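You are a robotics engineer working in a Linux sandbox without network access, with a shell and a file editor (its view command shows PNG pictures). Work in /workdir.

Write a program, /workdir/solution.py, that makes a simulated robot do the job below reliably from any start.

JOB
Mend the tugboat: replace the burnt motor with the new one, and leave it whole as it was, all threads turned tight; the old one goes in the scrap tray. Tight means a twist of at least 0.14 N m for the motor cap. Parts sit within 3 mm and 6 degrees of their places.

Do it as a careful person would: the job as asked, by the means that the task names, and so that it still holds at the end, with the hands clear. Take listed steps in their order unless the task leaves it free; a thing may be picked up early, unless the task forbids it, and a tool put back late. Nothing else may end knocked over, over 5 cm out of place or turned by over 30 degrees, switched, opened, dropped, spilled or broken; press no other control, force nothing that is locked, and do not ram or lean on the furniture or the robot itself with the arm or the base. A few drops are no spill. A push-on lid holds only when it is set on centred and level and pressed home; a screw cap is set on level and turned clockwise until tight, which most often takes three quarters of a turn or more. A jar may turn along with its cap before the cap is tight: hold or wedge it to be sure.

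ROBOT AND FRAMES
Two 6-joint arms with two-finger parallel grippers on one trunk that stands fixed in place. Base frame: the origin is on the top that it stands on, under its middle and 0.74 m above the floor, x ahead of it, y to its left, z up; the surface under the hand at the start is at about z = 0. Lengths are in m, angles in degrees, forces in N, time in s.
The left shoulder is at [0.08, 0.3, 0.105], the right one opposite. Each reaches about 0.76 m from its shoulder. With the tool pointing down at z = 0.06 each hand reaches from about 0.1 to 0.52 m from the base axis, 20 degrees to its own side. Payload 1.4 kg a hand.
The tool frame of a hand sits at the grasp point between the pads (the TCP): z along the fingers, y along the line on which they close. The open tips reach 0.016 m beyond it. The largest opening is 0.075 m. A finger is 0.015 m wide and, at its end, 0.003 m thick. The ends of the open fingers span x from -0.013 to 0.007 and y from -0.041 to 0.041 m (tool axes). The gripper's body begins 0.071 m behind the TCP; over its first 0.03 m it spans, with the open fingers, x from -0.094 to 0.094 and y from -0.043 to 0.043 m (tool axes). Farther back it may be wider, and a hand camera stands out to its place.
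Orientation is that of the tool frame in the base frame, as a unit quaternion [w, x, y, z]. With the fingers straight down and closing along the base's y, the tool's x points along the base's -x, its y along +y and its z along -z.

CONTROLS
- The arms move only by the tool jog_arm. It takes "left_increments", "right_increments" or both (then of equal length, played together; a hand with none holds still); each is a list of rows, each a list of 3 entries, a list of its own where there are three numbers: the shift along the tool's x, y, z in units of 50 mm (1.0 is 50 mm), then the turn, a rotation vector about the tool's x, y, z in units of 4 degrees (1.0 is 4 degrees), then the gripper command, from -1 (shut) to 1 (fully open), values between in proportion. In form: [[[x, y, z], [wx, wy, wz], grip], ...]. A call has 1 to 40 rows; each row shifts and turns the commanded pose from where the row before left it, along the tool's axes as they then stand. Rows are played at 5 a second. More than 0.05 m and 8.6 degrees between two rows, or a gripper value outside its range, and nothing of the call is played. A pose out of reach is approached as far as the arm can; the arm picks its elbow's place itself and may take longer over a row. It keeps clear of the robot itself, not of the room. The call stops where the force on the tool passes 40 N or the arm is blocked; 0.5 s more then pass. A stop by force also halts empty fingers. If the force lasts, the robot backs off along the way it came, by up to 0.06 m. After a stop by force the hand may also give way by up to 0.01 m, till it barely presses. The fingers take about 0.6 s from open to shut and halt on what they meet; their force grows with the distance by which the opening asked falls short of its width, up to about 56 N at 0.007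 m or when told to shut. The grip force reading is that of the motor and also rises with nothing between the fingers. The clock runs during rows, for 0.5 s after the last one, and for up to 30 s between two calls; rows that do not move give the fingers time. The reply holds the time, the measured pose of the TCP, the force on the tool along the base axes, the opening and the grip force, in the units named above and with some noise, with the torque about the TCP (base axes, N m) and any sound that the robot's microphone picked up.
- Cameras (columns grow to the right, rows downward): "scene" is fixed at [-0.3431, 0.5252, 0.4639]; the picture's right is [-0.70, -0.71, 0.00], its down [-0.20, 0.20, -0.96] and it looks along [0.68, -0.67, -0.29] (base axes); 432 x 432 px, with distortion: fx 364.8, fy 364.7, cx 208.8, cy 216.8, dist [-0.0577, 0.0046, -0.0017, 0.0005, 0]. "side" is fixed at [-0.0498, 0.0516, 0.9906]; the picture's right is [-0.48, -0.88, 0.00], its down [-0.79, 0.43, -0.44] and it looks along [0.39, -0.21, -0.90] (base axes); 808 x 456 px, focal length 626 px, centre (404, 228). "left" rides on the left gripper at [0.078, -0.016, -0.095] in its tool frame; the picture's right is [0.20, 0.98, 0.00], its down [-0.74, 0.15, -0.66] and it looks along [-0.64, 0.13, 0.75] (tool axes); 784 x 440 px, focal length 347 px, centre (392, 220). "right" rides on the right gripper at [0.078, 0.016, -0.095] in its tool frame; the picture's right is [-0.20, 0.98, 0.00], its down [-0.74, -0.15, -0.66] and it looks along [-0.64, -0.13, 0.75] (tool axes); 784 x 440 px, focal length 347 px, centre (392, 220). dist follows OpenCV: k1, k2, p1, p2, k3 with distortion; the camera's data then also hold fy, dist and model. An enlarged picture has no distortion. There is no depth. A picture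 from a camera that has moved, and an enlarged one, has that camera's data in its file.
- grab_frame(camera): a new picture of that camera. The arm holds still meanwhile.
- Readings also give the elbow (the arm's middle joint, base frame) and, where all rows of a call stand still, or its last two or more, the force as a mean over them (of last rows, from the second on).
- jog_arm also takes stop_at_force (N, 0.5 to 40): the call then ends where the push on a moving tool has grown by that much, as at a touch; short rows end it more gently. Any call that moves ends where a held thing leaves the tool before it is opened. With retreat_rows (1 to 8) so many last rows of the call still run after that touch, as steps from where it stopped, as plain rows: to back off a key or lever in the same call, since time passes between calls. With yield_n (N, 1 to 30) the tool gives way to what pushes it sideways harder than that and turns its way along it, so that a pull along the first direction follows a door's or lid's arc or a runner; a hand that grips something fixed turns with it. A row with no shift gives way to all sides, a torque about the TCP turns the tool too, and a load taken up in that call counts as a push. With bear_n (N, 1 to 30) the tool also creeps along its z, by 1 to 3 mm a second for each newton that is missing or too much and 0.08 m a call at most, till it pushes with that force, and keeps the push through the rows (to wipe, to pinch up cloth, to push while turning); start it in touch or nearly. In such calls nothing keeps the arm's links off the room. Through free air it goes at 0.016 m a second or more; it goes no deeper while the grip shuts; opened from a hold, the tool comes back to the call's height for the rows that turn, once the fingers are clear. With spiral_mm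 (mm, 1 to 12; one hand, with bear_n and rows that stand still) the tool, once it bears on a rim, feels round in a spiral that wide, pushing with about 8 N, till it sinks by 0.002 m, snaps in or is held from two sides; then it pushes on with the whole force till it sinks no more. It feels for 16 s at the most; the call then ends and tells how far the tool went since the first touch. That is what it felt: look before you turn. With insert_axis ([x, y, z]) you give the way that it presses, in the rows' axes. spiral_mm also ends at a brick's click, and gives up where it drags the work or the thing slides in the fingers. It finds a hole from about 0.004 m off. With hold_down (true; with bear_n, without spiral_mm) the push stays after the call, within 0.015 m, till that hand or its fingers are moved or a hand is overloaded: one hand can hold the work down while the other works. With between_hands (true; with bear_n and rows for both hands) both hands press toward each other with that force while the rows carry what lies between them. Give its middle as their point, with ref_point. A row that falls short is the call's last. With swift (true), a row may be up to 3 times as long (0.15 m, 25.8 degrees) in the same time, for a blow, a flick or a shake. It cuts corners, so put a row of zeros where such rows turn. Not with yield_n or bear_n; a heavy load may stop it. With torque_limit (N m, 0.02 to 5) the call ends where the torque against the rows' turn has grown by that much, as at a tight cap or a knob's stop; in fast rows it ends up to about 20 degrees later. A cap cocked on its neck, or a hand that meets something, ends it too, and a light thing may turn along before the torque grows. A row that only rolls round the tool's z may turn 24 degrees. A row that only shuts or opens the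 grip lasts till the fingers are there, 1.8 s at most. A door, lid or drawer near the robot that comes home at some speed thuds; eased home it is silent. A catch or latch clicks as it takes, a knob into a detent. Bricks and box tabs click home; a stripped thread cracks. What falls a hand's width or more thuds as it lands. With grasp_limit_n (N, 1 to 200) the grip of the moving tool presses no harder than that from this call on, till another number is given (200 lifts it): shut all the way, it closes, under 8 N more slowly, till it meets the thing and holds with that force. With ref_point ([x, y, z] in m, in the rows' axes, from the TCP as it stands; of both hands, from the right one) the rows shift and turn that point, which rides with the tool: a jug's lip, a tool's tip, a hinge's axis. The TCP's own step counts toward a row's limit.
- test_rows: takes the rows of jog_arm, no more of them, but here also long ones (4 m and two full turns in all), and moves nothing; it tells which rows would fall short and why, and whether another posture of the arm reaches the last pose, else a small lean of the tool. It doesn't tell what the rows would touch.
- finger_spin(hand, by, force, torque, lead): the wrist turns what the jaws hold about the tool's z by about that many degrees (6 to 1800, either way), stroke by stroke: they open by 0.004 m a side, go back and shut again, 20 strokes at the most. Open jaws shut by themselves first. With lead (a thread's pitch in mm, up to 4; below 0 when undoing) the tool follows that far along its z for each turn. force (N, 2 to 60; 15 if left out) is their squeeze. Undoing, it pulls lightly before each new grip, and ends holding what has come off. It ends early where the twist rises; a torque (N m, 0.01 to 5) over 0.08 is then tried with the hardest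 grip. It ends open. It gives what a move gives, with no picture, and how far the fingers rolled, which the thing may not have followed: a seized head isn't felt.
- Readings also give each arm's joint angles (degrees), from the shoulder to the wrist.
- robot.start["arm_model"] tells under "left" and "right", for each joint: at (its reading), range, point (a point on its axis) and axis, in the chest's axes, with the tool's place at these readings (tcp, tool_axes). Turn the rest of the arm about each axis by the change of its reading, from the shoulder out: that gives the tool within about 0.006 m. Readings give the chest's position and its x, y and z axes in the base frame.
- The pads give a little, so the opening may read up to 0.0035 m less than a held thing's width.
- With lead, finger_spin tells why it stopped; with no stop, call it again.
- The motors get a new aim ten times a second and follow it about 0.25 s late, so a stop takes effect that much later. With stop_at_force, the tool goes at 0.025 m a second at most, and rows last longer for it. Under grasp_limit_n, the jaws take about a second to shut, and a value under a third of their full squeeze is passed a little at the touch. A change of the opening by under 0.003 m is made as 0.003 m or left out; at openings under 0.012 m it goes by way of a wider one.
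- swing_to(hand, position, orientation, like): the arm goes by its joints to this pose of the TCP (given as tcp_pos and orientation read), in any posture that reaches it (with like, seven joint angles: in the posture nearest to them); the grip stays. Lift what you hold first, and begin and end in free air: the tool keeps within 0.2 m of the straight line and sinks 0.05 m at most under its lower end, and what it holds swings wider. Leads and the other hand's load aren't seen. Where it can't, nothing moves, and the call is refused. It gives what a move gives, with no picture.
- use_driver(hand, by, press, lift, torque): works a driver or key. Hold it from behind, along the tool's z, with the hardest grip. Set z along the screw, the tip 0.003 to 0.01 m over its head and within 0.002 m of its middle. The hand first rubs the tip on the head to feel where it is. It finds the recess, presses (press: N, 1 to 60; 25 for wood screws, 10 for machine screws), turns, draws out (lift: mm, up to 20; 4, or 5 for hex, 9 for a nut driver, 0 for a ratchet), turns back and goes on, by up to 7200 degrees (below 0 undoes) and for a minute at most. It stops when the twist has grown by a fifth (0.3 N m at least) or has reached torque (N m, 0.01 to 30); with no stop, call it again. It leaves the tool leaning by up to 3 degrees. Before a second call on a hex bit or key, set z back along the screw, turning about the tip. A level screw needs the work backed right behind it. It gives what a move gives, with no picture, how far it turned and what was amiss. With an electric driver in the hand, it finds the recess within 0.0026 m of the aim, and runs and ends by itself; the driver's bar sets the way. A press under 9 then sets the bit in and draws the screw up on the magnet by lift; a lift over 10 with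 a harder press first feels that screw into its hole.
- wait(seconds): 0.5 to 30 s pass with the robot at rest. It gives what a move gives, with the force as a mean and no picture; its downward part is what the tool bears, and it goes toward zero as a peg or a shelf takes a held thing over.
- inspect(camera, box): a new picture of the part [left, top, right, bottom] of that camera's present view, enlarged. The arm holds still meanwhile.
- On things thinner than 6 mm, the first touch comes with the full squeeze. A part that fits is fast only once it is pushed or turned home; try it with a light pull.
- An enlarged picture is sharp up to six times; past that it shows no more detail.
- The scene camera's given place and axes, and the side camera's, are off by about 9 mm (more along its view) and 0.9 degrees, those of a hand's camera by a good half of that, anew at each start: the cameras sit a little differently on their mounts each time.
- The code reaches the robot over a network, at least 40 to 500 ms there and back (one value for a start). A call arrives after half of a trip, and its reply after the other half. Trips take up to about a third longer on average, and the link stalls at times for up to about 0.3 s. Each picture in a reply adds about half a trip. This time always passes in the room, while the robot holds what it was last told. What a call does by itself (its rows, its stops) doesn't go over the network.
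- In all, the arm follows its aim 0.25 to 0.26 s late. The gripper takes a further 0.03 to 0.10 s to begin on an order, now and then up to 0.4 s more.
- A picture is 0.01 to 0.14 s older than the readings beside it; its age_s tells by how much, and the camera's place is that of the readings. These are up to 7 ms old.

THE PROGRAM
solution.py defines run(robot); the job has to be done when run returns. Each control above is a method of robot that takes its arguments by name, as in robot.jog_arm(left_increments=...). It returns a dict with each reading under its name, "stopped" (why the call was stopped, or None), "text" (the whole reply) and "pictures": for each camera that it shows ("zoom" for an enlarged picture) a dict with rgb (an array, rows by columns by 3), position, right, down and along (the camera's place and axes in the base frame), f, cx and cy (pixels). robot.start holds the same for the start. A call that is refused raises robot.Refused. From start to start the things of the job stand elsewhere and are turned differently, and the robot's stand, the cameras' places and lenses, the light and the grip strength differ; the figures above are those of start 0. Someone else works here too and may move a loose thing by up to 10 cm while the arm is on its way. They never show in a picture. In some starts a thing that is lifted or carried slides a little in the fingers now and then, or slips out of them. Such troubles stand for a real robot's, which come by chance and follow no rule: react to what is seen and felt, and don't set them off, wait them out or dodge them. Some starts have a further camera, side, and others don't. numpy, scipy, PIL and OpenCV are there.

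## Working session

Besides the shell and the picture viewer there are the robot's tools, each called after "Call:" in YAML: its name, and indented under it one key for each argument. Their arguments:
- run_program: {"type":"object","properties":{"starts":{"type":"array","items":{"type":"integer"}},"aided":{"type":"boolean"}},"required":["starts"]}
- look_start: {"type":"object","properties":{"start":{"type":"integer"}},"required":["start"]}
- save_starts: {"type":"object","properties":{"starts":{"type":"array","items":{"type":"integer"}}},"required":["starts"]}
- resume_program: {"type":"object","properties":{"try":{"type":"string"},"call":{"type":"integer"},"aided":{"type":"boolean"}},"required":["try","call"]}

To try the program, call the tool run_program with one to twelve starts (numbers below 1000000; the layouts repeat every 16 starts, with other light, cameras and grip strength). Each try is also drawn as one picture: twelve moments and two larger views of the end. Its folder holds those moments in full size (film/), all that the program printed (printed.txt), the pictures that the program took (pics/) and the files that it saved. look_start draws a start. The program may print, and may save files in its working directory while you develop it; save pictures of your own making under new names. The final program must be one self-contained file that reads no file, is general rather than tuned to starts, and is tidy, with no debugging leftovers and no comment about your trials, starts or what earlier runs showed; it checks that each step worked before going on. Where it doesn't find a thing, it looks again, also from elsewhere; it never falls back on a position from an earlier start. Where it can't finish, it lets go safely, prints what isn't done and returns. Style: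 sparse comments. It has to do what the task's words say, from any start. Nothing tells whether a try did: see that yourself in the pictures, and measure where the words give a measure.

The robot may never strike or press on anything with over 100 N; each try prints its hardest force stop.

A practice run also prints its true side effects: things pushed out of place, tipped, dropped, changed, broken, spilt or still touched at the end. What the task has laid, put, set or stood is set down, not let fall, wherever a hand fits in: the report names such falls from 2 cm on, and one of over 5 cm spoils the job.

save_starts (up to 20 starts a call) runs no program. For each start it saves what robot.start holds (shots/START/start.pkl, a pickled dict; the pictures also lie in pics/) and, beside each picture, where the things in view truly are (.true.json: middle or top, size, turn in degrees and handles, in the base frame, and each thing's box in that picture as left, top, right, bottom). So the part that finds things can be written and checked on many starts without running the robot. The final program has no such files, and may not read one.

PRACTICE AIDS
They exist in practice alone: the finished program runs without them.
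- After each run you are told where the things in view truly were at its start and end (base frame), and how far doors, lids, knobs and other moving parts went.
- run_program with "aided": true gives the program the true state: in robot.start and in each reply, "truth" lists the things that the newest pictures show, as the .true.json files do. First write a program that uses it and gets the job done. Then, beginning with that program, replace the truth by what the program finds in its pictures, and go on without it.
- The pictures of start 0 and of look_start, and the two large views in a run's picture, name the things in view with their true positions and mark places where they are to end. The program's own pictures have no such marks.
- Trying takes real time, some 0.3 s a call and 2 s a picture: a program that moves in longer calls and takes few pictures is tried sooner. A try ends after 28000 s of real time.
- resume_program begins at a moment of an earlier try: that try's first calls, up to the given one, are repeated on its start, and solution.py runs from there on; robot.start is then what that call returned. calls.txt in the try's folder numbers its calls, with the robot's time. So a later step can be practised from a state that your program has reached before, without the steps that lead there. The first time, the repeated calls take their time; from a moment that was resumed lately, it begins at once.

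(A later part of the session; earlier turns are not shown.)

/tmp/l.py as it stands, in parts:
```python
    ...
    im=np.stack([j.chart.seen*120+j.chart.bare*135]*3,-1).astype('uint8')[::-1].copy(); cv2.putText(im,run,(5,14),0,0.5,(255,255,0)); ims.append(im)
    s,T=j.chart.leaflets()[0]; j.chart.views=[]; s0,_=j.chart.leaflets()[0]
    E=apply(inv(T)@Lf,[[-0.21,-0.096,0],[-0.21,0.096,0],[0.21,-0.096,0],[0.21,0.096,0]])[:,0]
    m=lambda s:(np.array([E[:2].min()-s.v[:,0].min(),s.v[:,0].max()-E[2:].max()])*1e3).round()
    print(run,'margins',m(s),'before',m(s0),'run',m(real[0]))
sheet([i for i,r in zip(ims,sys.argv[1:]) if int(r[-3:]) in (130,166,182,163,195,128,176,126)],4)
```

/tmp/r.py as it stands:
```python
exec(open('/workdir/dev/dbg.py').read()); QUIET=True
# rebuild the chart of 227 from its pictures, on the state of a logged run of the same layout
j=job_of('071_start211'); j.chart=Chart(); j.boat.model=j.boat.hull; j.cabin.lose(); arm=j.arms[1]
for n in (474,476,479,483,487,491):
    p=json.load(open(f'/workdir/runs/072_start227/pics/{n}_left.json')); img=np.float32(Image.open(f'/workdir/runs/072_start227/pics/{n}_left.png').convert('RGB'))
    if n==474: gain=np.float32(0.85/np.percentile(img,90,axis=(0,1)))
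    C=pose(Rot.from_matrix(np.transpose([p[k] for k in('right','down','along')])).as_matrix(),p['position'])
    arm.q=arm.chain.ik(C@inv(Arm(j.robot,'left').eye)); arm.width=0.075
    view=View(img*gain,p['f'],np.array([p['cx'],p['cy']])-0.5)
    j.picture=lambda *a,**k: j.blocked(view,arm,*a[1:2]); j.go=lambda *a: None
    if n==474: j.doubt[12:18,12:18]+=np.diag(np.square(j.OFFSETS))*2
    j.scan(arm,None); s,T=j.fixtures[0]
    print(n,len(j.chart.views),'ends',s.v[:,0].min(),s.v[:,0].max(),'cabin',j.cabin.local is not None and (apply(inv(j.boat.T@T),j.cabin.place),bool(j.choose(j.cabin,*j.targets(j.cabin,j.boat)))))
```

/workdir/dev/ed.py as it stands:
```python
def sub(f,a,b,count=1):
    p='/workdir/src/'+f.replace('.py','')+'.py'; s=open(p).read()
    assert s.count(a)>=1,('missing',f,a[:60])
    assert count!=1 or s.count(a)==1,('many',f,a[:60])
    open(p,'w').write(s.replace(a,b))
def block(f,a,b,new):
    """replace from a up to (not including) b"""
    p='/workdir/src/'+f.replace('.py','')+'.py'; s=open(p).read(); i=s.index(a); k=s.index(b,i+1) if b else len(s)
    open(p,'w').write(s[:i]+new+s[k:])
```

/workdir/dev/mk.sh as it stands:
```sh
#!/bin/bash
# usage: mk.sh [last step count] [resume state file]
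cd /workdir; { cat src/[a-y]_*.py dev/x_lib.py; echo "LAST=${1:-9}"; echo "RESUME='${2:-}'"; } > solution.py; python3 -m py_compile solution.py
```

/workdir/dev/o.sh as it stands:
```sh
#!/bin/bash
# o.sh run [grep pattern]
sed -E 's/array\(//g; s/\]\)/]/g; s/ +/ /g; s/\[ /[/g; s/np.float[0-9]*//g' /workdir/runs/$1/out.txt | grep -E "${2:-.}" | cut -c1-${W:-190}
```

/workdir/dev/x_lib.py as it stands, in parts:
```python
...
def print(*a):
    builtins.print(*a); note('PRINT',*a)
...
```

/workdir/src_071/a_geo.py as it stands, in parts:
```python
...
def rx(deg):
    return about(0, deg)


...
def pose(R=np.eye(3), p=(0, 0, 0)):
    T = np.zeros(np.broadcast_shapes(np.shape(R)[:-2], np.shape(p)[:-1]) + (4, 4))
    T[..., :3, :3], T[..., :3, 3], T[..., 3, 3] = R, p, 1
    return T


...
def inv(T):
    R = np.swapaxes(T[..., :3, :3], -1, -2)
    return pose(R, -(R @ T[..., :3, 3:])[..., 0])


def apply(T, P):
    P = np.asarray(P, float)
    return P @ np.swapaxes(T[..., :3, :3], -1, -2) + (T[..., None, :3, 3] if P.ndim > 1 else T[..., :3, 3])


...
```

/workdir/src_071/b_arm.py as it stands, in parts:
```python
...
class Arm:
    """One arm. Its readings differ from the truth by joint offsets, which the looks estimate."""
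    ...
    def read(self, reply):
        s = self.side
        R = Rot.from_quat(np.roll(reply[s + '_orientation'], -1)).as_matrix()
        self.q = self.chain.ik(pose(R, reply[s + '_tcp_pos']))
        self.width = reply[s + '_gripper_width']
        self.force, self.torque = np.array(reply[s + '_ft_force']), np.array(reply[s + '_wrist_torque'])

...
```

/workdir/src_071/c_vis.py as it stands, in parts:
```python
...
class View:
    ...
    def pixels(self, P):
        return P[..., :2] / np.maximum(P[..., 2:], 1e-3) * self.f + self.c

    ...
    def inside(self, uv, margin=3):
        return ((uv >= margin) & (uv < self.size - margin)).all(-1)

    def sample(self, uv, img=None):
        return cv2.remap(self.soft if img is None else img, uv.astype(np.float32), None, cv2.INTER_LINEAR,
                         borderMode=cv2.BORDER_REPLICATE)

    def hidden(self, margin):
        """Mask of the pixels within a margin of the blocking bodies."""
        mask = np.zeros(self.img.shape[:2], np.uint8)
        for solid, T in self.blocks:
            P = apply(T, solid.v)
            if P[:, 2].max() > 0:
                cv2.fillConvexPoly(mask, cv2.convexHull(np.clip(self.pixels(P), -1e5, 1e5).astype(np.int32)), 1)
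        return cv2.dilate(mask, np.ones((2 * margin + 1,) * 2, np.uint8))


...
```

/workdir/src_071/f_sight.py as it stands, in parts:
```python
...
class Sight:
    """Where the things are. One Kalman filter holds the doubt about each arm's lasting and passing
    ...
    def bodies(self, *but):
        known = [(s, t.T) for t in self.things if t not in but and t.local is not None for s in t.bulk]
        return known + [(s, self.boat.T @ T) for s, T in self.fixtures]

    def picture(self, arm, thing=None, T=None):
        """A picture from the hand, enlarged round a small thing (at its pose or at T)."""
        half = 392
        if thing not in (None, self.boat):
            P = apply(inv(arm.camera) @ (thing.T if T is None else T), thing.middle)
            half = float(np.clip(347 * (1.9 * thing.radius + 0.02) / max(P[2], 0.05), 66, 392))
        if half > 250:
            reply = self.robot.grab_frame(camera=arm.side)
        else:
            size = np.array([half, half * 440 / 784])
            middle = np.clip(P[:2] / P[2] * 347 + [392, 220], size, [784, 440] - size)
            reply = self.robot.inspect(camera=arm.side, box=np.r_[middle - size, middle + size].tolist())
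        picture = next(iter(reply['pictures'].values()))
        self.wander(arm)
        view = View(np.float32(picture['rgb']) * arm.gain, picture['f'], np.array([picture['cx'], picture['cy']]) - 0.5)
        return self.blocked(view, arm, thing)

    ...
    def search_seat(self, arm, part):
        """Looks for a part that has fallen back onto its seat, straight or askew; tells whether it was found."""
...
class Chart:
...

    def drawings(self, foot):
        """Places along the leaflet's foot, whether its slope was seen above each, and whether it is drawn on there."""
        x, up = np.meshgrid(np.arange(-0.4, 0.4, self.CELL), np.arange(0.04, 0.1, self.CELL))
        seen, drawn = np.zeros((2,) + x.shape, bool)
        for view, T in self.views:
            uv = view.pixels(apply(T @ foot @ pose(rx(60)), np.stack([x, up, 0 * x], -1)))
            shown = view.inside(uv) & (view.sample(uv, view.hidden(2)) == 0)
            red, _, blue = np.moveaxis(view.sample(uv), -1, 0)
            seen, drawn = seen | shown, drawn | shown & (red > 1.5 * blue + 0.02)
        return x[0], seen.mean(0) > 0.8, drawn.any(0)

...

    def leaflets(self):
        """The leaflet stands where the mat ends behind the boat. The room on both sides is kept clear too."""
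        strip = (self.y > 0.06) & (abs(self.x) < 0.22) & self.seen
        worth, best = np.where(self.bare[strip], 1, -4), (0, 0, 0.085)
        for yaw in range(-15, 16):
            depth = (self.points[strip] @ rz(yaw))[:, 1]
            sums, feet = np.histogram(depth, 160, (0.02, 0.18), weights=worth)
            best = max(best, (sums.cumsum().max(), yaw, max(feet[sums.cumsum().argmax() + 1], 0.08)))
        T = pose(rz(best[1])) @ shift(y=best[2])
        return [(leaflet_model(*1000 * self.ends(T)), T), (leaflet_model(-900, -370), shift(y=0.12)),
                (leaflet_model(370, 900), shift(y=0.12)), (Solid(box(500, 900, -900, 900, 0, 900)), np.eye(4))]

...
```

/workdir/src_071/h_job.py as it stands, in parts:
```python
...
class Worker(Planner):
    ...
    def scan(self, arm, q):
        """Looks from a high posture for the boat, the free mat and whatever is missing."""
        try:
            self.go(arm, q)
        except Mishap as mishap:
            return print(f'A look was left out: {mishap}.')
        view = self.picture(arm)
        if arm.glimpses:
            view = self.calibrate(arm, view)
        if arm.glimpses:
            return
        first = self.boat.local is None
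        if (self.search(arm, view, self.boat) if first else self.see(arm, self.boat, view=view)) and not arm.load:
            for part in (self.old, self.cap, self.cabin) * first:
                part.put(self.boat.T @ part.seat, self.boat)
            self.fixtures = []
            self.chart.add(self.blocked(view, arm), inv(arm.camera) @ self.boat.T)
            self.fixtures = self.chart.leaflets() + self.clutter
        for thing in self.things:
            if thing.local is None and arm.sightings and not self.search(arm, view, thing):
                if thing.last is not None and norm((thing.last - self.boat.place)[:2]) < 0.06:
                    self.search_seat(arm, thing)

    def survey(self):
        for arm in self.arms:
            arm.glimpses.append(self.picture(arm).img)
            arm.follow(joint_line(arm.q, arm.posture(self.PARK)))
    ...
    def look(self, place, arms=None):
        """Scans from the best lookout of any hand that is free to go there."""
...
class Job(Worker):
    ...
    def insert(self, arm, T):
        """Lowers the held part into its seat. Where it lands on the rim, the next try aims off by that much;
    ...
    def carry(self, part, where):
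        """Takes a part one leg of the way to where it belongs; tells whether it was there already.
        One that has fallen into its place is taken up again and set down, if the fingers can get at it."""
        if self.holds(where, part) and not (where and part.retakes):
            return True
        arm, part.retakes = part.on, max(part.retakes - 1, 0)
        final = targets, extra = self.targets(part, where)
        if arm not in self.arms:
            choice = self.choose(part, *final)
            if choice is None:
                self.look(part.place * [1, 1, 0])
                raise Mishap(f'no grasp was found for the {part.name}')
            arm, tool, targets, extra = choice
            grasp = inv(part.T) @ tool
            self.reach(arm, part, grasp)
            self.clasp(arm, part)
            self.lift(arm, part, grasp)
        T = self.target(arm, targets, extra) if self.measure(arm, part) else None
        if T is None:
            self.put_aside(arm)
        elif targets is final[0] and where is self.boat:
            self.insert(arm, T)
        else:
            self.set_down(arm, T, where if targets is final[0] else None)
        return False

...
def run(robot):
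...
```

View /tmp/a.png

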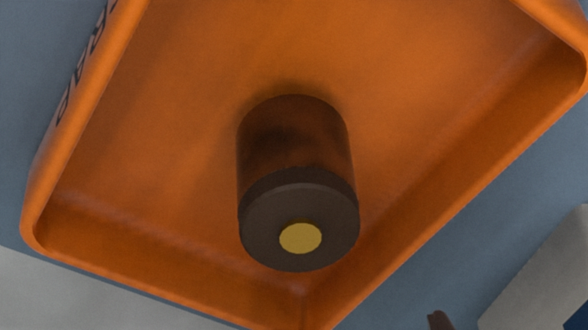

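```bash
cd /workdir; python3 - <<'EOF'
s=open('/tmp/r.py').read()
s=s.replace("    if n==474: j.doubt[12:18,12:18]+=np.diag(np.square(j.OFFSETS))*2\n","""    if n==474: arm.bias,arm.drift=Arm.SAG,np.zeros(6); j.doubt[12:24]=0; j.doubt[:,12:24]=0; j.doubt[12:24,12:24]=np.diag(np.square(j.OFFSETS+[.7]*6))*1.5
    _see=Sight.see; j.see=lambda a,t,loose=0.0,view=None: _see(j,a,t,loose,view) or True
""").replace("483,487,491)","483,487,491,496,500)")
open('/tmp/r.py','w').write(s)
EOF
echo before; python3 /tmp/r.py; python3 - <<'EOF'
import sys; sys.path.insert(0,'/workdir/dev')
from ed import *
block('f_sight','    def drawings(','    def leaflets(','''    def drawings(self, foot, bodies):
        """Places along the leaflet's foot, whether its slope was seen above each, and whether it is drawn on there."""
        x, up = np.meshgrid(np.arange(-0.4, 0.4, self.CELL), np.arange(0.04, 0.1, self.CELL))
        seen, drawn = np.zeros((2,) + x.shape, bool)
        for view, T in self.views:
            uv = view.pixels(apply(T @ foot @ pose(rx(60)), np.stack([x, up, 0 * x], -1)))
            shown = view.inside(uv) & (view.sample(uv, view.hidden(2, [(s, T @ B) for s, B in bodies])) == 0)
            red, _, blue = np.moveaxis(view.sample(uv), -1, 0)
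            seen, drawn = seen | shown, drawn | shown & (red > 1.5 * blue + 0.02)
        return x[0], seen.mean(0) > 0.8, drawn.any(0)

    def ends(self, foot, bodies):
        """The leaflet ends where the mat shows behind its foot, or well past its last drawing."""
        x, seen, drawn = self.drawings(foot, bodies)
        blank = x[np.convolve(seen & ~drawn, np.ones(49), 'same') == 49]
        mat = apply(inv(foot), self.points[cv2.erode(self.bare.astype(np.uint8), np.ones((7, 7), np.uint8)) > 0])
        mat = mat[mat[:, 1] > 0.005, :1]
        beyond = np.r_[mat[abs(mat - x[drawn]).min(1, initial=1) > 0.05, 0], blank + 0.03 * np.sign(blank)]
        return np.array([beyond[beyond < -0.04].max(initial=-0.4), beyond[beyond > 0.04].min(initial=0.4)])

''')
sub('f_sight',"def leaflets(self):","def leaflets(self, bodies):")
sub('f_sight',"self.ends(T)","self.ends(T, bodies)")
sub('c_vis',"def hidden(self, margin):","def hidden(self, margin, more=()):")
sub('c_vis',"""        for solid, T in self.blocks:
            P = apply(T, solid.v)
            if P[:, 2].max() > 0:""","""        for solid, T in (*self.blocks, *more):
            P = apply(T, solid.v)
            if P[:, 2].max() > 0:""")
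sub('f_sight',"    def picture(self, arm","""    def place_fixtures(self):
        self.fixtures = []
        self.fixtures = self.chart.leaflets([(s, inv(self.boat.T) @ T) for s, T in self.bodies()]) + self.clutter

    def picture(self, arm""")
sub('h_job',"""            self.fixtures = self.chart.leaflets() + self.clutter
        for thing""","""            self.place_fixtures()
        for thing""")
sub('h_job',"        self.fixtures = self.chart.leaflets() + self.clutter\n","        self.place_fixtures()\n")
s=open('/tmp/l.py').read()
s=s.replace("s,T=j.chart.leaflets()[0]; j.chart.views=[]; s0,_=j.chart.leaflets()[0]","""j.place_fixtures(); s,T=j.fixtures[0]; x,se,dr=j.chart.drawings(T,[]); j.chart.views=[]; s0=s""")
s=s.replace("    print(run,'margins',m(s),'before',m(s0),'run',m(real[0]))","""    b=(se&~dr&(x>E[:2].max()+0.07)&(x<E[2:].min()-0.07)).astype(int); r=np.diff(np.flatnonzero(np.diff(np.r_[0,b,0])))[::2]
    print(run[-3:],*m(s).astype(int),'gap',2*r.max(initial=0),end=' | ')""")
open('/tmp/l.py','w').write(s)
EOF
echo after; python3 /tmp/r.py; python3 /tmp/l.py $(cd runs; ls -d 046_* 047_* 051_* 052_* 064_* 067_* 066_* 069_* 071_*)
```

```text
before
474 1 ends -0.4 0.4 cabin False
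476 2 ends -0.4 0.4 cabin False
479 3 ends -0.35 0.4 cabin (array([-0.23,  0.01,  0.04]), False)
483 4 ends -0.348 0.4 cabin (array([-0.23,  0.01,  0.04]), False)
487 5 ends -0.348 0.4 cabin (array([-0.23,  0.01,  0.04]), False)
491 6 ends -0.348 0.4 cabin (array([-0.23,  0.01,  0.04]), False)
496 7 ends -0.348 0.4 cabin (array([-0.23,  0.01,  0.04]), False)
500 8 ends -0.35 0.4 cabin (array([-0.23,  0.01,  0.04]), False)
after
474 1 ends -0.4 0.4 cabin False
476 2 ends -0.4 0.4 cabin False
479 3 ends -0.344 0.4 cabin (array([-0.23,  0.01,  0.04]), False)
483 4 ends -0.33799999999999997 0.4 cabin (array([-0.23,  0.01,  0.04]), False)
487 5 ends -0.33799999999999997 0.4 cabin (array([-0.23,  0.01,  0.04]), False)
491 6 ends -0.33799999999999997 0.4 cabin (array([-0.23,  0.01,  0.04]), False)
496 7 ends -0.33799999999999997 0.4 cabin (array([-0.23,  0.01,  0.04]), False)
500 8 ends -0.16399999999999978 0.4 cabin (array([-0.23,  0.01,  0.04]), True)
100 119 59 gap 60 | 101 136 240 gap 60 | 102 30 88 gap 38 | 103 160 216 gap 72 | 104 235 135 gap 96 | 105 152 228 gap 62 | 106 99 14 gap 62 | 107 31 59 gap 60 | 108 217 163 gap 62 | 109 20 6 gap 52 | 110 23 105 gap 44 | 111 22 50 gap 64 | 112 -8 47 gap 58 | 113 90 135 gap 74 | 114 -3 -1 gap 58 | 115 175 107 gap 56 | 116 32 253 gap 60 | 117 136 240 gap 48 | 118 22 88 gap 46 | 119 158 222 gap 74 | 120 235 135 gap 70 | 121 152 228 gap 74 | 122 99 22 gap 64 | 123 23 57 gap 62 | 124 217 163 gap 60 | 125 22 22 gap 46 | 126 -9 48 gap 34 | 127 32 50 gap 62 | 128 -8 49 gap 46 | 129 87 139 gap 74 | 130 -134 155 gap 54 | 131 23 107 gap 70 | 136 235 135 gap 94 | 152 235 135 gap 96 | 132 119 97 gap 48 | 133 136 240 gap 70 | 134 22 93 gap 40 | 135 160 216 gap 60 | 137 152 228 gap 74 | 138 97 17 gap 62 | 139 27 119 gap 48 | 140 167 157 gap 76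 | 141 25 22 gap 48 | 142 20 125 gap 48 | 143 30 50 gap 62 | 144 -4 51 gap 48 | 160 5 77 gap 60 | 161 92 282 gap 68 | 163 25 107 gap 74 | 164 124 253 gap 46 | 165 131 242 gap 74 | 166 18 83 gap 74 | 167 160 14 gap 74 | 168 235 135 gap 82 | 169 152 228 gap 64 | 172 23 157 gap 60 | 175 32 50 gap 60 | 170 29 27 gap 64 | 171 37 119 gap 58 | 173 100 24 gap 50 | 174 13 48 gap 44 | 176 -6 51 gap 50 | 177 87 293 gap 76 | 178 205 51 gap 58 | 179 25 107 gap 62 | 180 124 253 gap 60 | 181 131 242 gap 60 | 182 30 83 gap 60 | 184 235 135 gap 60 | 183 162 21 gap 62 | 185 152 228 gap 74 | 186 27 27 gap 72 | 187 31 119 gap 60 | 188 25 157 gap 64 | 189 100 24 gap 46 | 190 20 55 gap 50 | 191 30 50 gap 62 | 192 -5 53 gap 58 | 193 92 282 gap 64 | 194 203 170 gap 58 | 195 25 107 gap 74 | 203 29 119 gap 64 | 208 -3 53 gap 60 | 209 92 282 gap 74 | 210 203 170 gap 64 | 211 273 107 gap 60 | 212 124 253 gap 60 | 213 126 244 gap 64 | 214 22 78 gap 68 | 215 162 21 gap 74 | 216 235 135 gap 60 | 217 152 228 gap 68 | 218 97 27 gap 46 | 219 39 119 gap 60 | 
```

```bash
cd /workdir; python3 - <<'EOF'
import sys; sys.path.insert(0,'/workdir/dev')
from ed import *
sub('f_sight',"""        blank = x[np.convolve(seen & ~drawn, np.ones(49), 'same') == 49]
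""","""        corners = np.concatenate([apply(inv(foot) @ B, s.v) for s, B in bodies])
        stood_on = abs(x[:, None] - corners[corners[:, 1] > 0.01, 0]).min(1, initial=1) < 0.05
        blank = x[np.convolve((seen | stood_on) & ~drawn, np.ones(55), 'same') == 55]
""")
sub('h_job',"""                    self.search_seat(arm, thing)

""","""                    self.search_seat(arm, thing)
        if self.chart.views and not arm.load:
            self.place_fixtures()

""")
EOF
python3 /tmp/r.py; sed -i "s/,'gap',2\*r.max(initial=0)//" /tmp/l.py; python3 /tmp/l.py $(cd runs; ls -d 046_* 047_* 051_* 052_* 064_* 067_* 066_* 069_* 071_*) | tr '|' '\n' | awk '$2<10||$3<10' | tr '\n' '|'
```

```text
474 1 ends -0.4 0.4 cabin False
476 2 ends -0.4 0.4 cabin False
479 3 ends -0.22199999999999984 0.4 cabin (array([-0.23,  0.01,  0.04]), False)
483 4 ends -0.22199999999999984 0.4 cabin (array([-0.23,  0.01,  0.04]), False)
487 5 ends -0.22199999999999984 0.4 cabin (array([-0.23,  0.01,  0.04]), False)
491 6 ends -0.22199999999999984 0.4 cabin (array([-0.23,  0.01,  0.04]), False)
496 7 ends -0.22199999999999984 0.4 cabin (array([-0.23,  0.01,  0.04]), False)
500 8 ends -0.1699999999999998 0.4 cabin (array([-0.23,  0.01,  0.04]), True)
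 109 26 6 | 112 -8 53 | 114 3 -1 | 126 -3 54 | 128 -8 55 | 130 -134 155 | 144 -4 57 | 160 5 83 | 176 -6 57 | 192 -5 59 | 208 -3 59 | |
```

```bash
cd /workdir; python3 - <<'EOF'
import sys; sys.path.insert(0,'/workdir/dev')
from ed import *
sub('h_job',"""        if self.chart.views and not arm.load:
            self.place_fixtures()
""","")
sub('h_job',"self.look(part.place * [1, 1, 0])","self.look((part.place + self.boat.place) * [0.5, 0.5, 0])")
EOF
diff -r src_071 src; dev/mk.sh
```

```text
diff -r src_071/c_vis.py src/c_vis.py
56c56
<     def hidden(self, margin):
---
>     def hidden(self, margin, more=()):
59c59
<         for solid, T in self.blocks:
---
>         for solid, T in (*self.blocks, *more):
diff -r src_071/f_sight.py src/f_sight.py
25a26,29
>     def place_fixtures(self):
>         self.fixtures = []
>         self.fixtures = self.chart.leaflets([(s, inv(self.boat.T) @ T) for s, T in self.bodies()]) + self.clutter
> 
240c244
<     def drawings(self, foot):
---
>     def drawings(self, foot, bodies):
246c250
<             shown = view.inside(uv) & (view.sample(uv, view.hidden(2)) == 0)
---
>             shown = view.inside(uv) & (view.sample(uv, view.hidden(2, [(s, T @ B) for s, B in bodies])) == 0)
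251c255
<     def ends(self, foot):
---
>     def ends(self, foot, bodies):
253,258c257,263
<         bare = cv2.erode(self.bare.astype(np.uint8), np.ones((7, 7), np.uint8)) > 0
<         mat = apply(inv(foot), self.points[bare])
<         x, seen, drawn = self.drawings(foot)
<         blank = x[np.convolve(seen & ~drawn, np.ones(55), 'same') == 55]
<         beyond = np.r_[mat[mat[:, 1] > 0.005, 0], blank + 0.03 * np.sign(blank)]
<         beyond = beyond[abs(beyond[:, None] - x[drawn]).min(1, initial=1) > 0.05]
---
>         x, seen, drawn = self.drawings(foot, bodies)
>         corners = np.concatenate([apply(inv(foot) @ B, s.v) for s, B in bodies])
>         stood_on = abs(x[:, None] - corners[corners[:, 1] > 0.01, 0]).min(1, initial=1) < 0.05
>         blank = x[np.convolve((seen | stood_on) & ~drawn, np.ones(55), 'same') == 55]
>         mat = apply(inv(foot), self.points[cv2.erode(self.bare.astype(np.uint8), np.ones((7, 7), np.uint8)) > 0])
>         mat = mat[mat[:, 1] > 0.005, :1]
>         beyond = np.r_[mat[abs(mat - x[drawn]).min(1, initial=1) > 0.05, 0], blank + 0.03 * np.sign(blank)]
261c266
<     def leaflets(self):
---
>     def leaflets(self, bodies):
270c275
<         return [(leaflet_model(*1000 * self.ends(T)), T), (leaflet_model(-900, -370), shift(y=0.12)),
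---
>         return [(leaflet_model(*1000 * self.ends(T, bodies)), T), (leaflet_model(-900, -370), shift(y=0.12)),
diff -r src_071/h_job.py src/h_job.py
35c35
<             self.fixtures = self.chart.leaflets() + self.clutter
---
>             self.place_fixtures()
61c61
<         self.fixtures = self.chart.leaflets() + self.clutter
---
>         self.place_fixtures()
268c268
<                 self.look(part.place * [1, 1, 0])
---
>                 self.look((part.place + self.boat.place) * [0.5, 0.5, 0])
```

Call:
run_program:
  starts: [227]

```text
start 227: the program ran to its end; ended at 708 s after 400 calls; force stops 0; side effects: none; picture: runs/073_start227/film.png
truly, at the start (base frame, m): new motor middle [0.328, 0.027, 0.018], turned -168.0 degrees; boat cabin middle [0.397, 0.09, 0.08], turned -90.0 degrees; scrap tray top [0.327, -0.095, 0.004], turned -90.0 degrees; motor stand middle [0.277, 0.25, 0.006], turned -90.0 degrees; drive link middle [0.424, 0.482, 0.017], turned -90.0 degrees; push pin middle [0.457, 0.481, 0.017], turned -90.0 degrees; drive motor middle [0.344, 0.48, 0.008], turned -94.0 degrees; drive cover middle [0.267, 0.44, 0.006], turned -87.0 degrees; scrap tray middle [0.327, -0.095, 0.011], turned -90.0 degrees; link stand middle [0.437, 0.508, 0.009], turned -90.0 degrees; drive link middle [0.424, 0.536, 0.017], turned -90.0 degrees; push pin middle [0.457, 0.535, 0.017], turned -90.0 degrees; leaflet middle [0.599, 0.0, 0.133], turned -92.0 degrees; leaflet middle [0.631, 0.68, 0.133], turned -90.0 degrees
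truly, at the end (base frame, m): new motor middle [0.397, 0.09, 0.063], turned -168.0 degrees; motor cap middle [0.397, 0.09, 0.071], turned -7.0 degrees; boat cabin middle [0.397, 0.09, 0.08], turned -90.0 degrees; burnt motor middle [0.334, -0.094, 0.022], turned -150.0 degrees; scrap tray top [0.327, -0.095, 0.004], turned -90.0 degrees; motor stand middle [0.277, 0.25, 0.006], turned -90.0 degrees; drive cover middle [0.267, 0.44, 0.006], turned -87.0 degrees; drive motor middle [0.344, 0.48, 0.008], turned -94.0 degrees; scrap tray middle [0.327, -0.095, 0.011], turned -90.0 degrees; drive link middle [0.424, 0.482, 0.017], turned -90.0 degrees; link stand middle [0.437, 0.508, 0.009], turned -90.0 degrees
The tugboat is mended.
```

```bash
cd /workdir; grep -n "grab_frame" runs/072_start227/calls.txt | tail -42 | cut -d: -f2 | cut -d' ' -f1 | tr '\n' ' '; echo; ls runs/072_start227/pics | grep -v json | grep -v zoom | tail -42 | cut -d_ -f1 | tr '\n' ' '; echo; ls runs/073_start227/*.pkl; W=100 dev/o.sh 073_start227 STEP
```

```text
419 422 424 426 429 433 437 441 445 449 453 457 461 465 469 473 477 482 484 486 488 490 492 495 497 498 500 501 503 504 506 507 509 510 512 513 515 516 518 519 527 528 
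468 471 474 476 479 483 487 491 496 500 504 508 512 516 520 525 529 534 536 538 540 542 544 547 550 551 553 554 556 557 559 560 562 563 565 566 568 569 571 572 580 581 
runs/073_start227/log.pkl
runs/073_start227/state0.pkl
runs/073_start227/state137.pkl
runs/073_start227/state166.pkl
runs/073_start227/state18.pkl
runs/073_start227/state205.pkl
runs/073_start227/state355.pkl
runs/073_start227/state400.pkl
runs/073_start227/state48.pkl
[0] STEP find the boat, the tray and the new motor
[18] STEP take the cabin off
[48] STEP take the cap off
[137] STEP put the burnt motor in the tray
[166] STEP put the new motor in
[205] STEP screw the cap on tight
[355] STEP put the cabin back
```

```bash
cd /workdir; ls; cat dev/final.sh dev/mk.sh; wc -l src/*; diff -r src src_071 | head -150
```

```text
__pycache__
dev
final_053.py
final_068.py
final_072.py
mont.py
pics
runs
shots
solution.py
src
src_031
src_033
src_037
src_040
src_046
src_052
src_064
src_066
src_068
src_071
src_old
start0
#!/bin/bash
cd /workdir; cat src/[a-y]_*.py | grep -vE '^\s*note\(' > solution.py; python3 -m py_compile solution.py; grep -n "note\b\|open(" solution.py; wc -l solution.py; awk 'length>130' solution.py
#!/bin/bash
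# usage: mk.sh [last step count] [resume state file]
cd /workdir; { cat src/[a-y]_*.py dev/x_lib.py; echo "LAST=${1:-9}"; echo "RESUME='${2:-}'"; } > solution.py; python3 -m py_compile solution.py
  167 src/a_geo.py
  118 src/b_arm.py
  195 src/c_vis.py
  111 src/d_model.py
  155 src/e_things.py
  293 src/f_sight.py
  167 src/g_plan.py
  396 src/h_job.py
 1602 total
diff -r src/c_vis.py src_071/c_vis.py
56c56
<     def hidden(self, margin, more=()):
---
>     def hidden(self, margin):
59c59
<         for solid, T in (*self.blocks, *more):
---
>         for solid, T in self.blocks:
diff -r src/f_sight.py src_071/f_sight.py
26,29d25
<     def place_fixtures(self):
<         self.fixtures = []
<         self.fixtures = self.chart.leaflets([(s, inv(self.boat.T) @ T) for s, T in self.bodies()]) + self.clutter
< 
244c240
<     def drawings(self, foot, bodies):
---
>     def drawings(self, foot):
250c246
<             shown = view.inside(uv) & (view.sample(uv, view.hidden(2, [(s, T @ B) for s, B in bodies])) == 0)
---
>             shown = view.inside(uv) & (view.sample(uv, view.hidden(2)) == 0)
255c251
<     def ends(self, foot, bodies):
---
>     def ends(self, foot):
257,263c253,258
<         x, seen, drawn = self.drawings(foot, bodies)
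<         corners = np.concatenate([apply(inv(foot) @ B, s.v) for s, B in bodies])
<         stood_on = abs(x[:, None] - corners[corners[:, 1] > 0.01, 0]).min(1, initial=1) < 0.05
<         blank = x[np.convolve((seen | stood_on) & ~drawn, np.ones(55), 'same') == 55]
<         mat = apply(inv(foot), self.points[cv2.erode(self.bare.astype(np.uint8), np.ones((7, 7), np.uint8)) > 0])
<         mat = mat[mat[:, 1] > 0.005, :1]
<         beyond = np.r_[mat[abs(mat - x[drawn]).min(1, initial=1) > 0.05, 0], blank + 0.03 * np.sign(blank)]
---
>         bare = cv2.erode(self.bare.astype(np.uint8), np.ones((7, 7), np.uint8)) > 0
>         mat = apply(inv(foot), self.points[bare])
>         x, seen, drawn = self.drawings(foot)
>         blank = x[np.convolve(seen & ~drawn, np.ones(55), 'same') == 55]
>         beyond = np.r_[mat[mat[:, 1] > 0.005, 0], blank + 0.03 * np.sign(blank)]
>         beyond = beyond[abs(beyond[:, None] - x[drawn]).min(1, initial=1) > 0.05]
266c261
<     def leaflets(self, bodies):
---
>     def leaflets(self):
275c270
<         return [(leaflet_model(*1000 * self.ends(T, bodies)), T), (leaflet_model(-900, -370), shift(y=0.12)),
---
>         return [(leaflet_model(*1000 * self.ends(T)), T), (leaflet_model(-900, -370), shift(y=0.12)),
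diff -r src/h_job.py src_071/h_job.py
35c35
<             self.place_fixtures()
---
>             self.fixtures = self.chart.leaflets() + self.clutter
61c61
<         self.place_fixtures()
---
>         self.fixtures = self.chart.leaflets() + self.clutter
268c268
<                 self.look((part.place + self.boat.place) * [0.5, 0.5, 0])
---
>                 self.look(part.place * [1, 1, 0])
```

```bash
cd /workdir; ls runs | tail -30; ls runs/073_start227 | head -40; dev/mk.sh 9 073_start227/state355.pkl; cat dev/x_lib.py; sed -n 410,440p runs/072_start227/calls.txt
```

```text
068_start205
068_start206
068_start207
069_start203
070_start203
071_start208
071_start209
071_start210
071_start211
071_start212
071_start213
071_start214
071_start215
071_start216
071_start217
071_start218
071_start219
072_start220
072_start221
072_start222
072_start223
072_start224
072_start225
072_start226
072_start227
072_start228
072_start229
072_start230
072_start231
073_start227
calls.txt
film
film.png
log.pkl
out.txt
pics
printed.txt
solution.py
state0.pkl
state137.pkl
state166.pkl
state18.pkl
state205.pkl
state355.pkl
state400.pkl
state48.pkl


import pickle, time, builtins, traceback, warnings, copy
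np.set_printoptions(precision=2,suppress=True,linewidth=220,legacy='1.25')
_f=open('out.txt','w'); _G=None
def note(*a,keep=None):
    if a and isinstance(a[0],str) and a[0] in('seated','stroked','insert','set','clasp','measure') and _G.truth:
        key='cap' if a[0]=='stroked' else a[1]; t=[v for k,v in _G.truth.items() if key in k]
        if t: a+=('TRUE',t[0]['n'],t[0].get('centre'),t[0].get('tilt'),t[0].get('foot_top_z'))
    if keep is None: builtins.print(f'[{_G.n}]' if _G else '',*a,file=_f,flush=True)
    if a and a[0]=='STEP': _G.save(a[1])
def print(*a):
    builtins.print(*a); note('PRINT',*a)
class Spy:
    def __init__(s, robot):
        s.robot=robot; s.start=dict(robot.start); s.Refused=robot.Refused; s.log=[]; s.n=0; s.job=None; s.truth={}; s.t0=time.time()
    def state(s):
        j=s.job; ix=lambda o: None if o is None else (j.things+j.arms).index(o)
        return dict(arms=[{k:(ix(v) if k=='load' else copy.copy(v)) for k,v in a.__dict__.items() if k not in('robot','chain','glimpses')} for a in j.arms],
            things=[(ix(t.on),t.local,t.last) for t in j.things],doubt=j.doubt.copy(),open=j.boat.model is j.boat.hull,busy=ix(j.busy),fixtures=[(f.v,T) for f,T in j.fixtures])
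    def save(s,name):
        pickle.dump(dict(s.state(),seen=s.job.chart.seen,bare=s.job.chart.bare,step=name,model=s.start['arm_model']),open(f'state{s.n}.pkl','wb'))
        note('real',round(time.time()-s.t0),'cpu',round(time.process_time()))
    def __getattr__(s,name):
        def call(**kw):
            t=time.time(); r=getattr(s.robot,name)(**kw); s.n+=1
            d={k:v for k,v in r.items() if k!='pictures'}
            d['pictures']={c:{k:v for k,v in p.items() if k!='rgb'} for c,p in (r.get('pictures') or {}).items()}
            s.log.append(dict(n=s.n,name=name,kw=kw,r=d,real=time.time()-t,state=s.state() if d['pictures'] and s.job else None))
            for t in r.get('truth') or []: s.truth[t['name']]=dict(t,n=s.n)
            if 'left_tcp_pos' in r:
                extra=[l for l in r['text'].split('\n') if not l.startswith(('left_','right_','chest','time','right joints','left joints'))]
                if r['stopped'] or 'heard' in r['text'] or 'short' in r['text']: note('  robot:',' | '.join(extra)[:300])
            return r
        return call
def restore(j,d):
    every=j.things+j.arms; at=lambda i: None if i is None else every[i]
    for a,x in zip(j.arms,d['arms']): a.__dict__.update(x); a.load=at(x['load'])
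    for t,(on,local,last) in zip(j.things,d['things']): t.on,t.local,t.last=at(on),local,last
    j.doubt,j.busy,j.fixtures=d['doubt'],at(d['busy']),[(Solid(v*1000),T) for v,T in d['fixtures']]
    j.boat.model=j.boat.hull if d.get('open',j.cabin.on is not j.boat or j.old.on is not j.boat) else Boat().model
    if 'seen' in d: j.chart.seen,j.chart.bare=d['seen'],d['bare']
_run,_Job=run,Job
class Job(_Job):
    def __init__(s,g):
        d=pickle.load(open('/workdir/runs/'+RESUME,'rb')) if RESUME else None
        if d: g.start['arm_model']=d['model']; g.start['pictures']=pickle.load(open('/workdir/shots/1/start.pkl','rb'))['pictures']
        super().__init__(g); g.job=s; s.first=None
        if d:
            restore(s,d); s.first=d['step']
            for a in s.arms: off=a.aim-a.q; a.read(g.start); a.aim=a.q+off
    def steps(s):
        L=super().steps(); names=[n for n,_ in L]
        return L[names.index(s.first) if s.first else 0:LAST]
def run(robot):
    global _G
    g=_G=Spy(robot)
    try: _run(g)
    except Exception: print(traceback.format_exc())
    g.save('end'); pickle.dump(g.log,open('log.pkl','wb'))
410 760.3 s jog_arm
411 760.5 s grab_frame
412 761.1 s inspect
413 762.5 s jog_arm
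414 767.0 s jog_arm
415 767.1 s grab_frame
416 768.8 s jog_arm
417 771.5 s jog_arm
418 775.9 s jog_arm
419 776.1 s grab_frame
420 785.3 s jog_arm
421 787.4 s jog_arm
422 787.6 s grab_frame
423 791.1 s jog_arm
424 791.2 s grab_frame
425 796.8 s jog_arm
426 797.0 s grab_frame
427 797.9 s inspect
428 801.6 s jog_arm
429 801.8 s grab_frame
430 803.6 s jog_arm
431 806.3 s jog_arm
432 808.4 s jog_arm
433 808.6 s grab_frame
434 810.3 s jog_arm
435 813.0 s jog_arm
436 817.0 s jog_arm
437 817.2 s grab_frame
438 818.8 s jog_arm
439 821.5 s jog_arm
440 825.0 s jog_arm
```

Call:
resume_program:
  try: "072_start227"
  call: 424

```text
start 227: the program ran to its end; ended at 882 s after 57 calls; force stops 0; side effects: none; picture: runs/074_start227/film.png
truly, at the start (base frame, m): new motor middle [0.328, 0.027, 0.018], turned -168.0 degrees; boat cabin middle [0.397, 0.09, 0.08], turned -90.0 degrees; scrap tray top [0.327, -0.095, 0.004], turned -90.0 degrees; motor stand middle [0.277, 0.25, 0.006], turned -90.0 degrees; drive link middle [0.424, 0.482, 0.017], turned -90.0 degrees; push pin middle [0.457, 0.481, 0.017], turned -90.0 degrees; drive motor middle [0.344, 0.48, 0.008], turned -94.0 degrees; drive cover middle [0.267, 0.44, 0.006], turned -87.0 degrees; scrap tray middle [0.327, -0.095, 0.011], turned -90.0 degrees; link stand middle [0.437, 0.508, 0.009], turned -90.0 degrees; drive link middle [0.424, 0.536, 0.017], turned -90.0 degrees; push pin middle [0.457, 0.535, 0.017], turned -90.0 degrees; leaflet middle [0.599, 0.0, 0.133], turned -92.0 degrees; leaflet middle [0.631, 0.68, 0.133], turned -90.0 degrees
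truly, at the end (base frame, m): new motor middle [0.397, 0.09, 0.063], turned -167.0 degrees; boat cabin middle [0.397, 0.09, 0.08], turned -90.0 degrees; burnt motor middle [0.334, -0.09, 0.022], turned 180.0 degrees; scrap tray top [0.327, -0.095, 0.004], turned -90.0 degrees; motor stand middle [0.277, 0.25, 0.006], turned -90.0 degrees; drive cover middle [0.267, 0.44, 0.006], turned -87.0 degrees; drive motor middle [0.344, 0.48, 0.008], turned -94.0 degrees; scrap tray middle [0.327, -0.095, 0.011], turned -90.0 degrees; drive link middle [0.424, 0.482, 0.017], turned -90.0 degrees; link stand middle [0.437, 0.508, 0.009], turned -90.0 degrees
Trying again: the cabin is not where it was.
The tugboat is mended.
```

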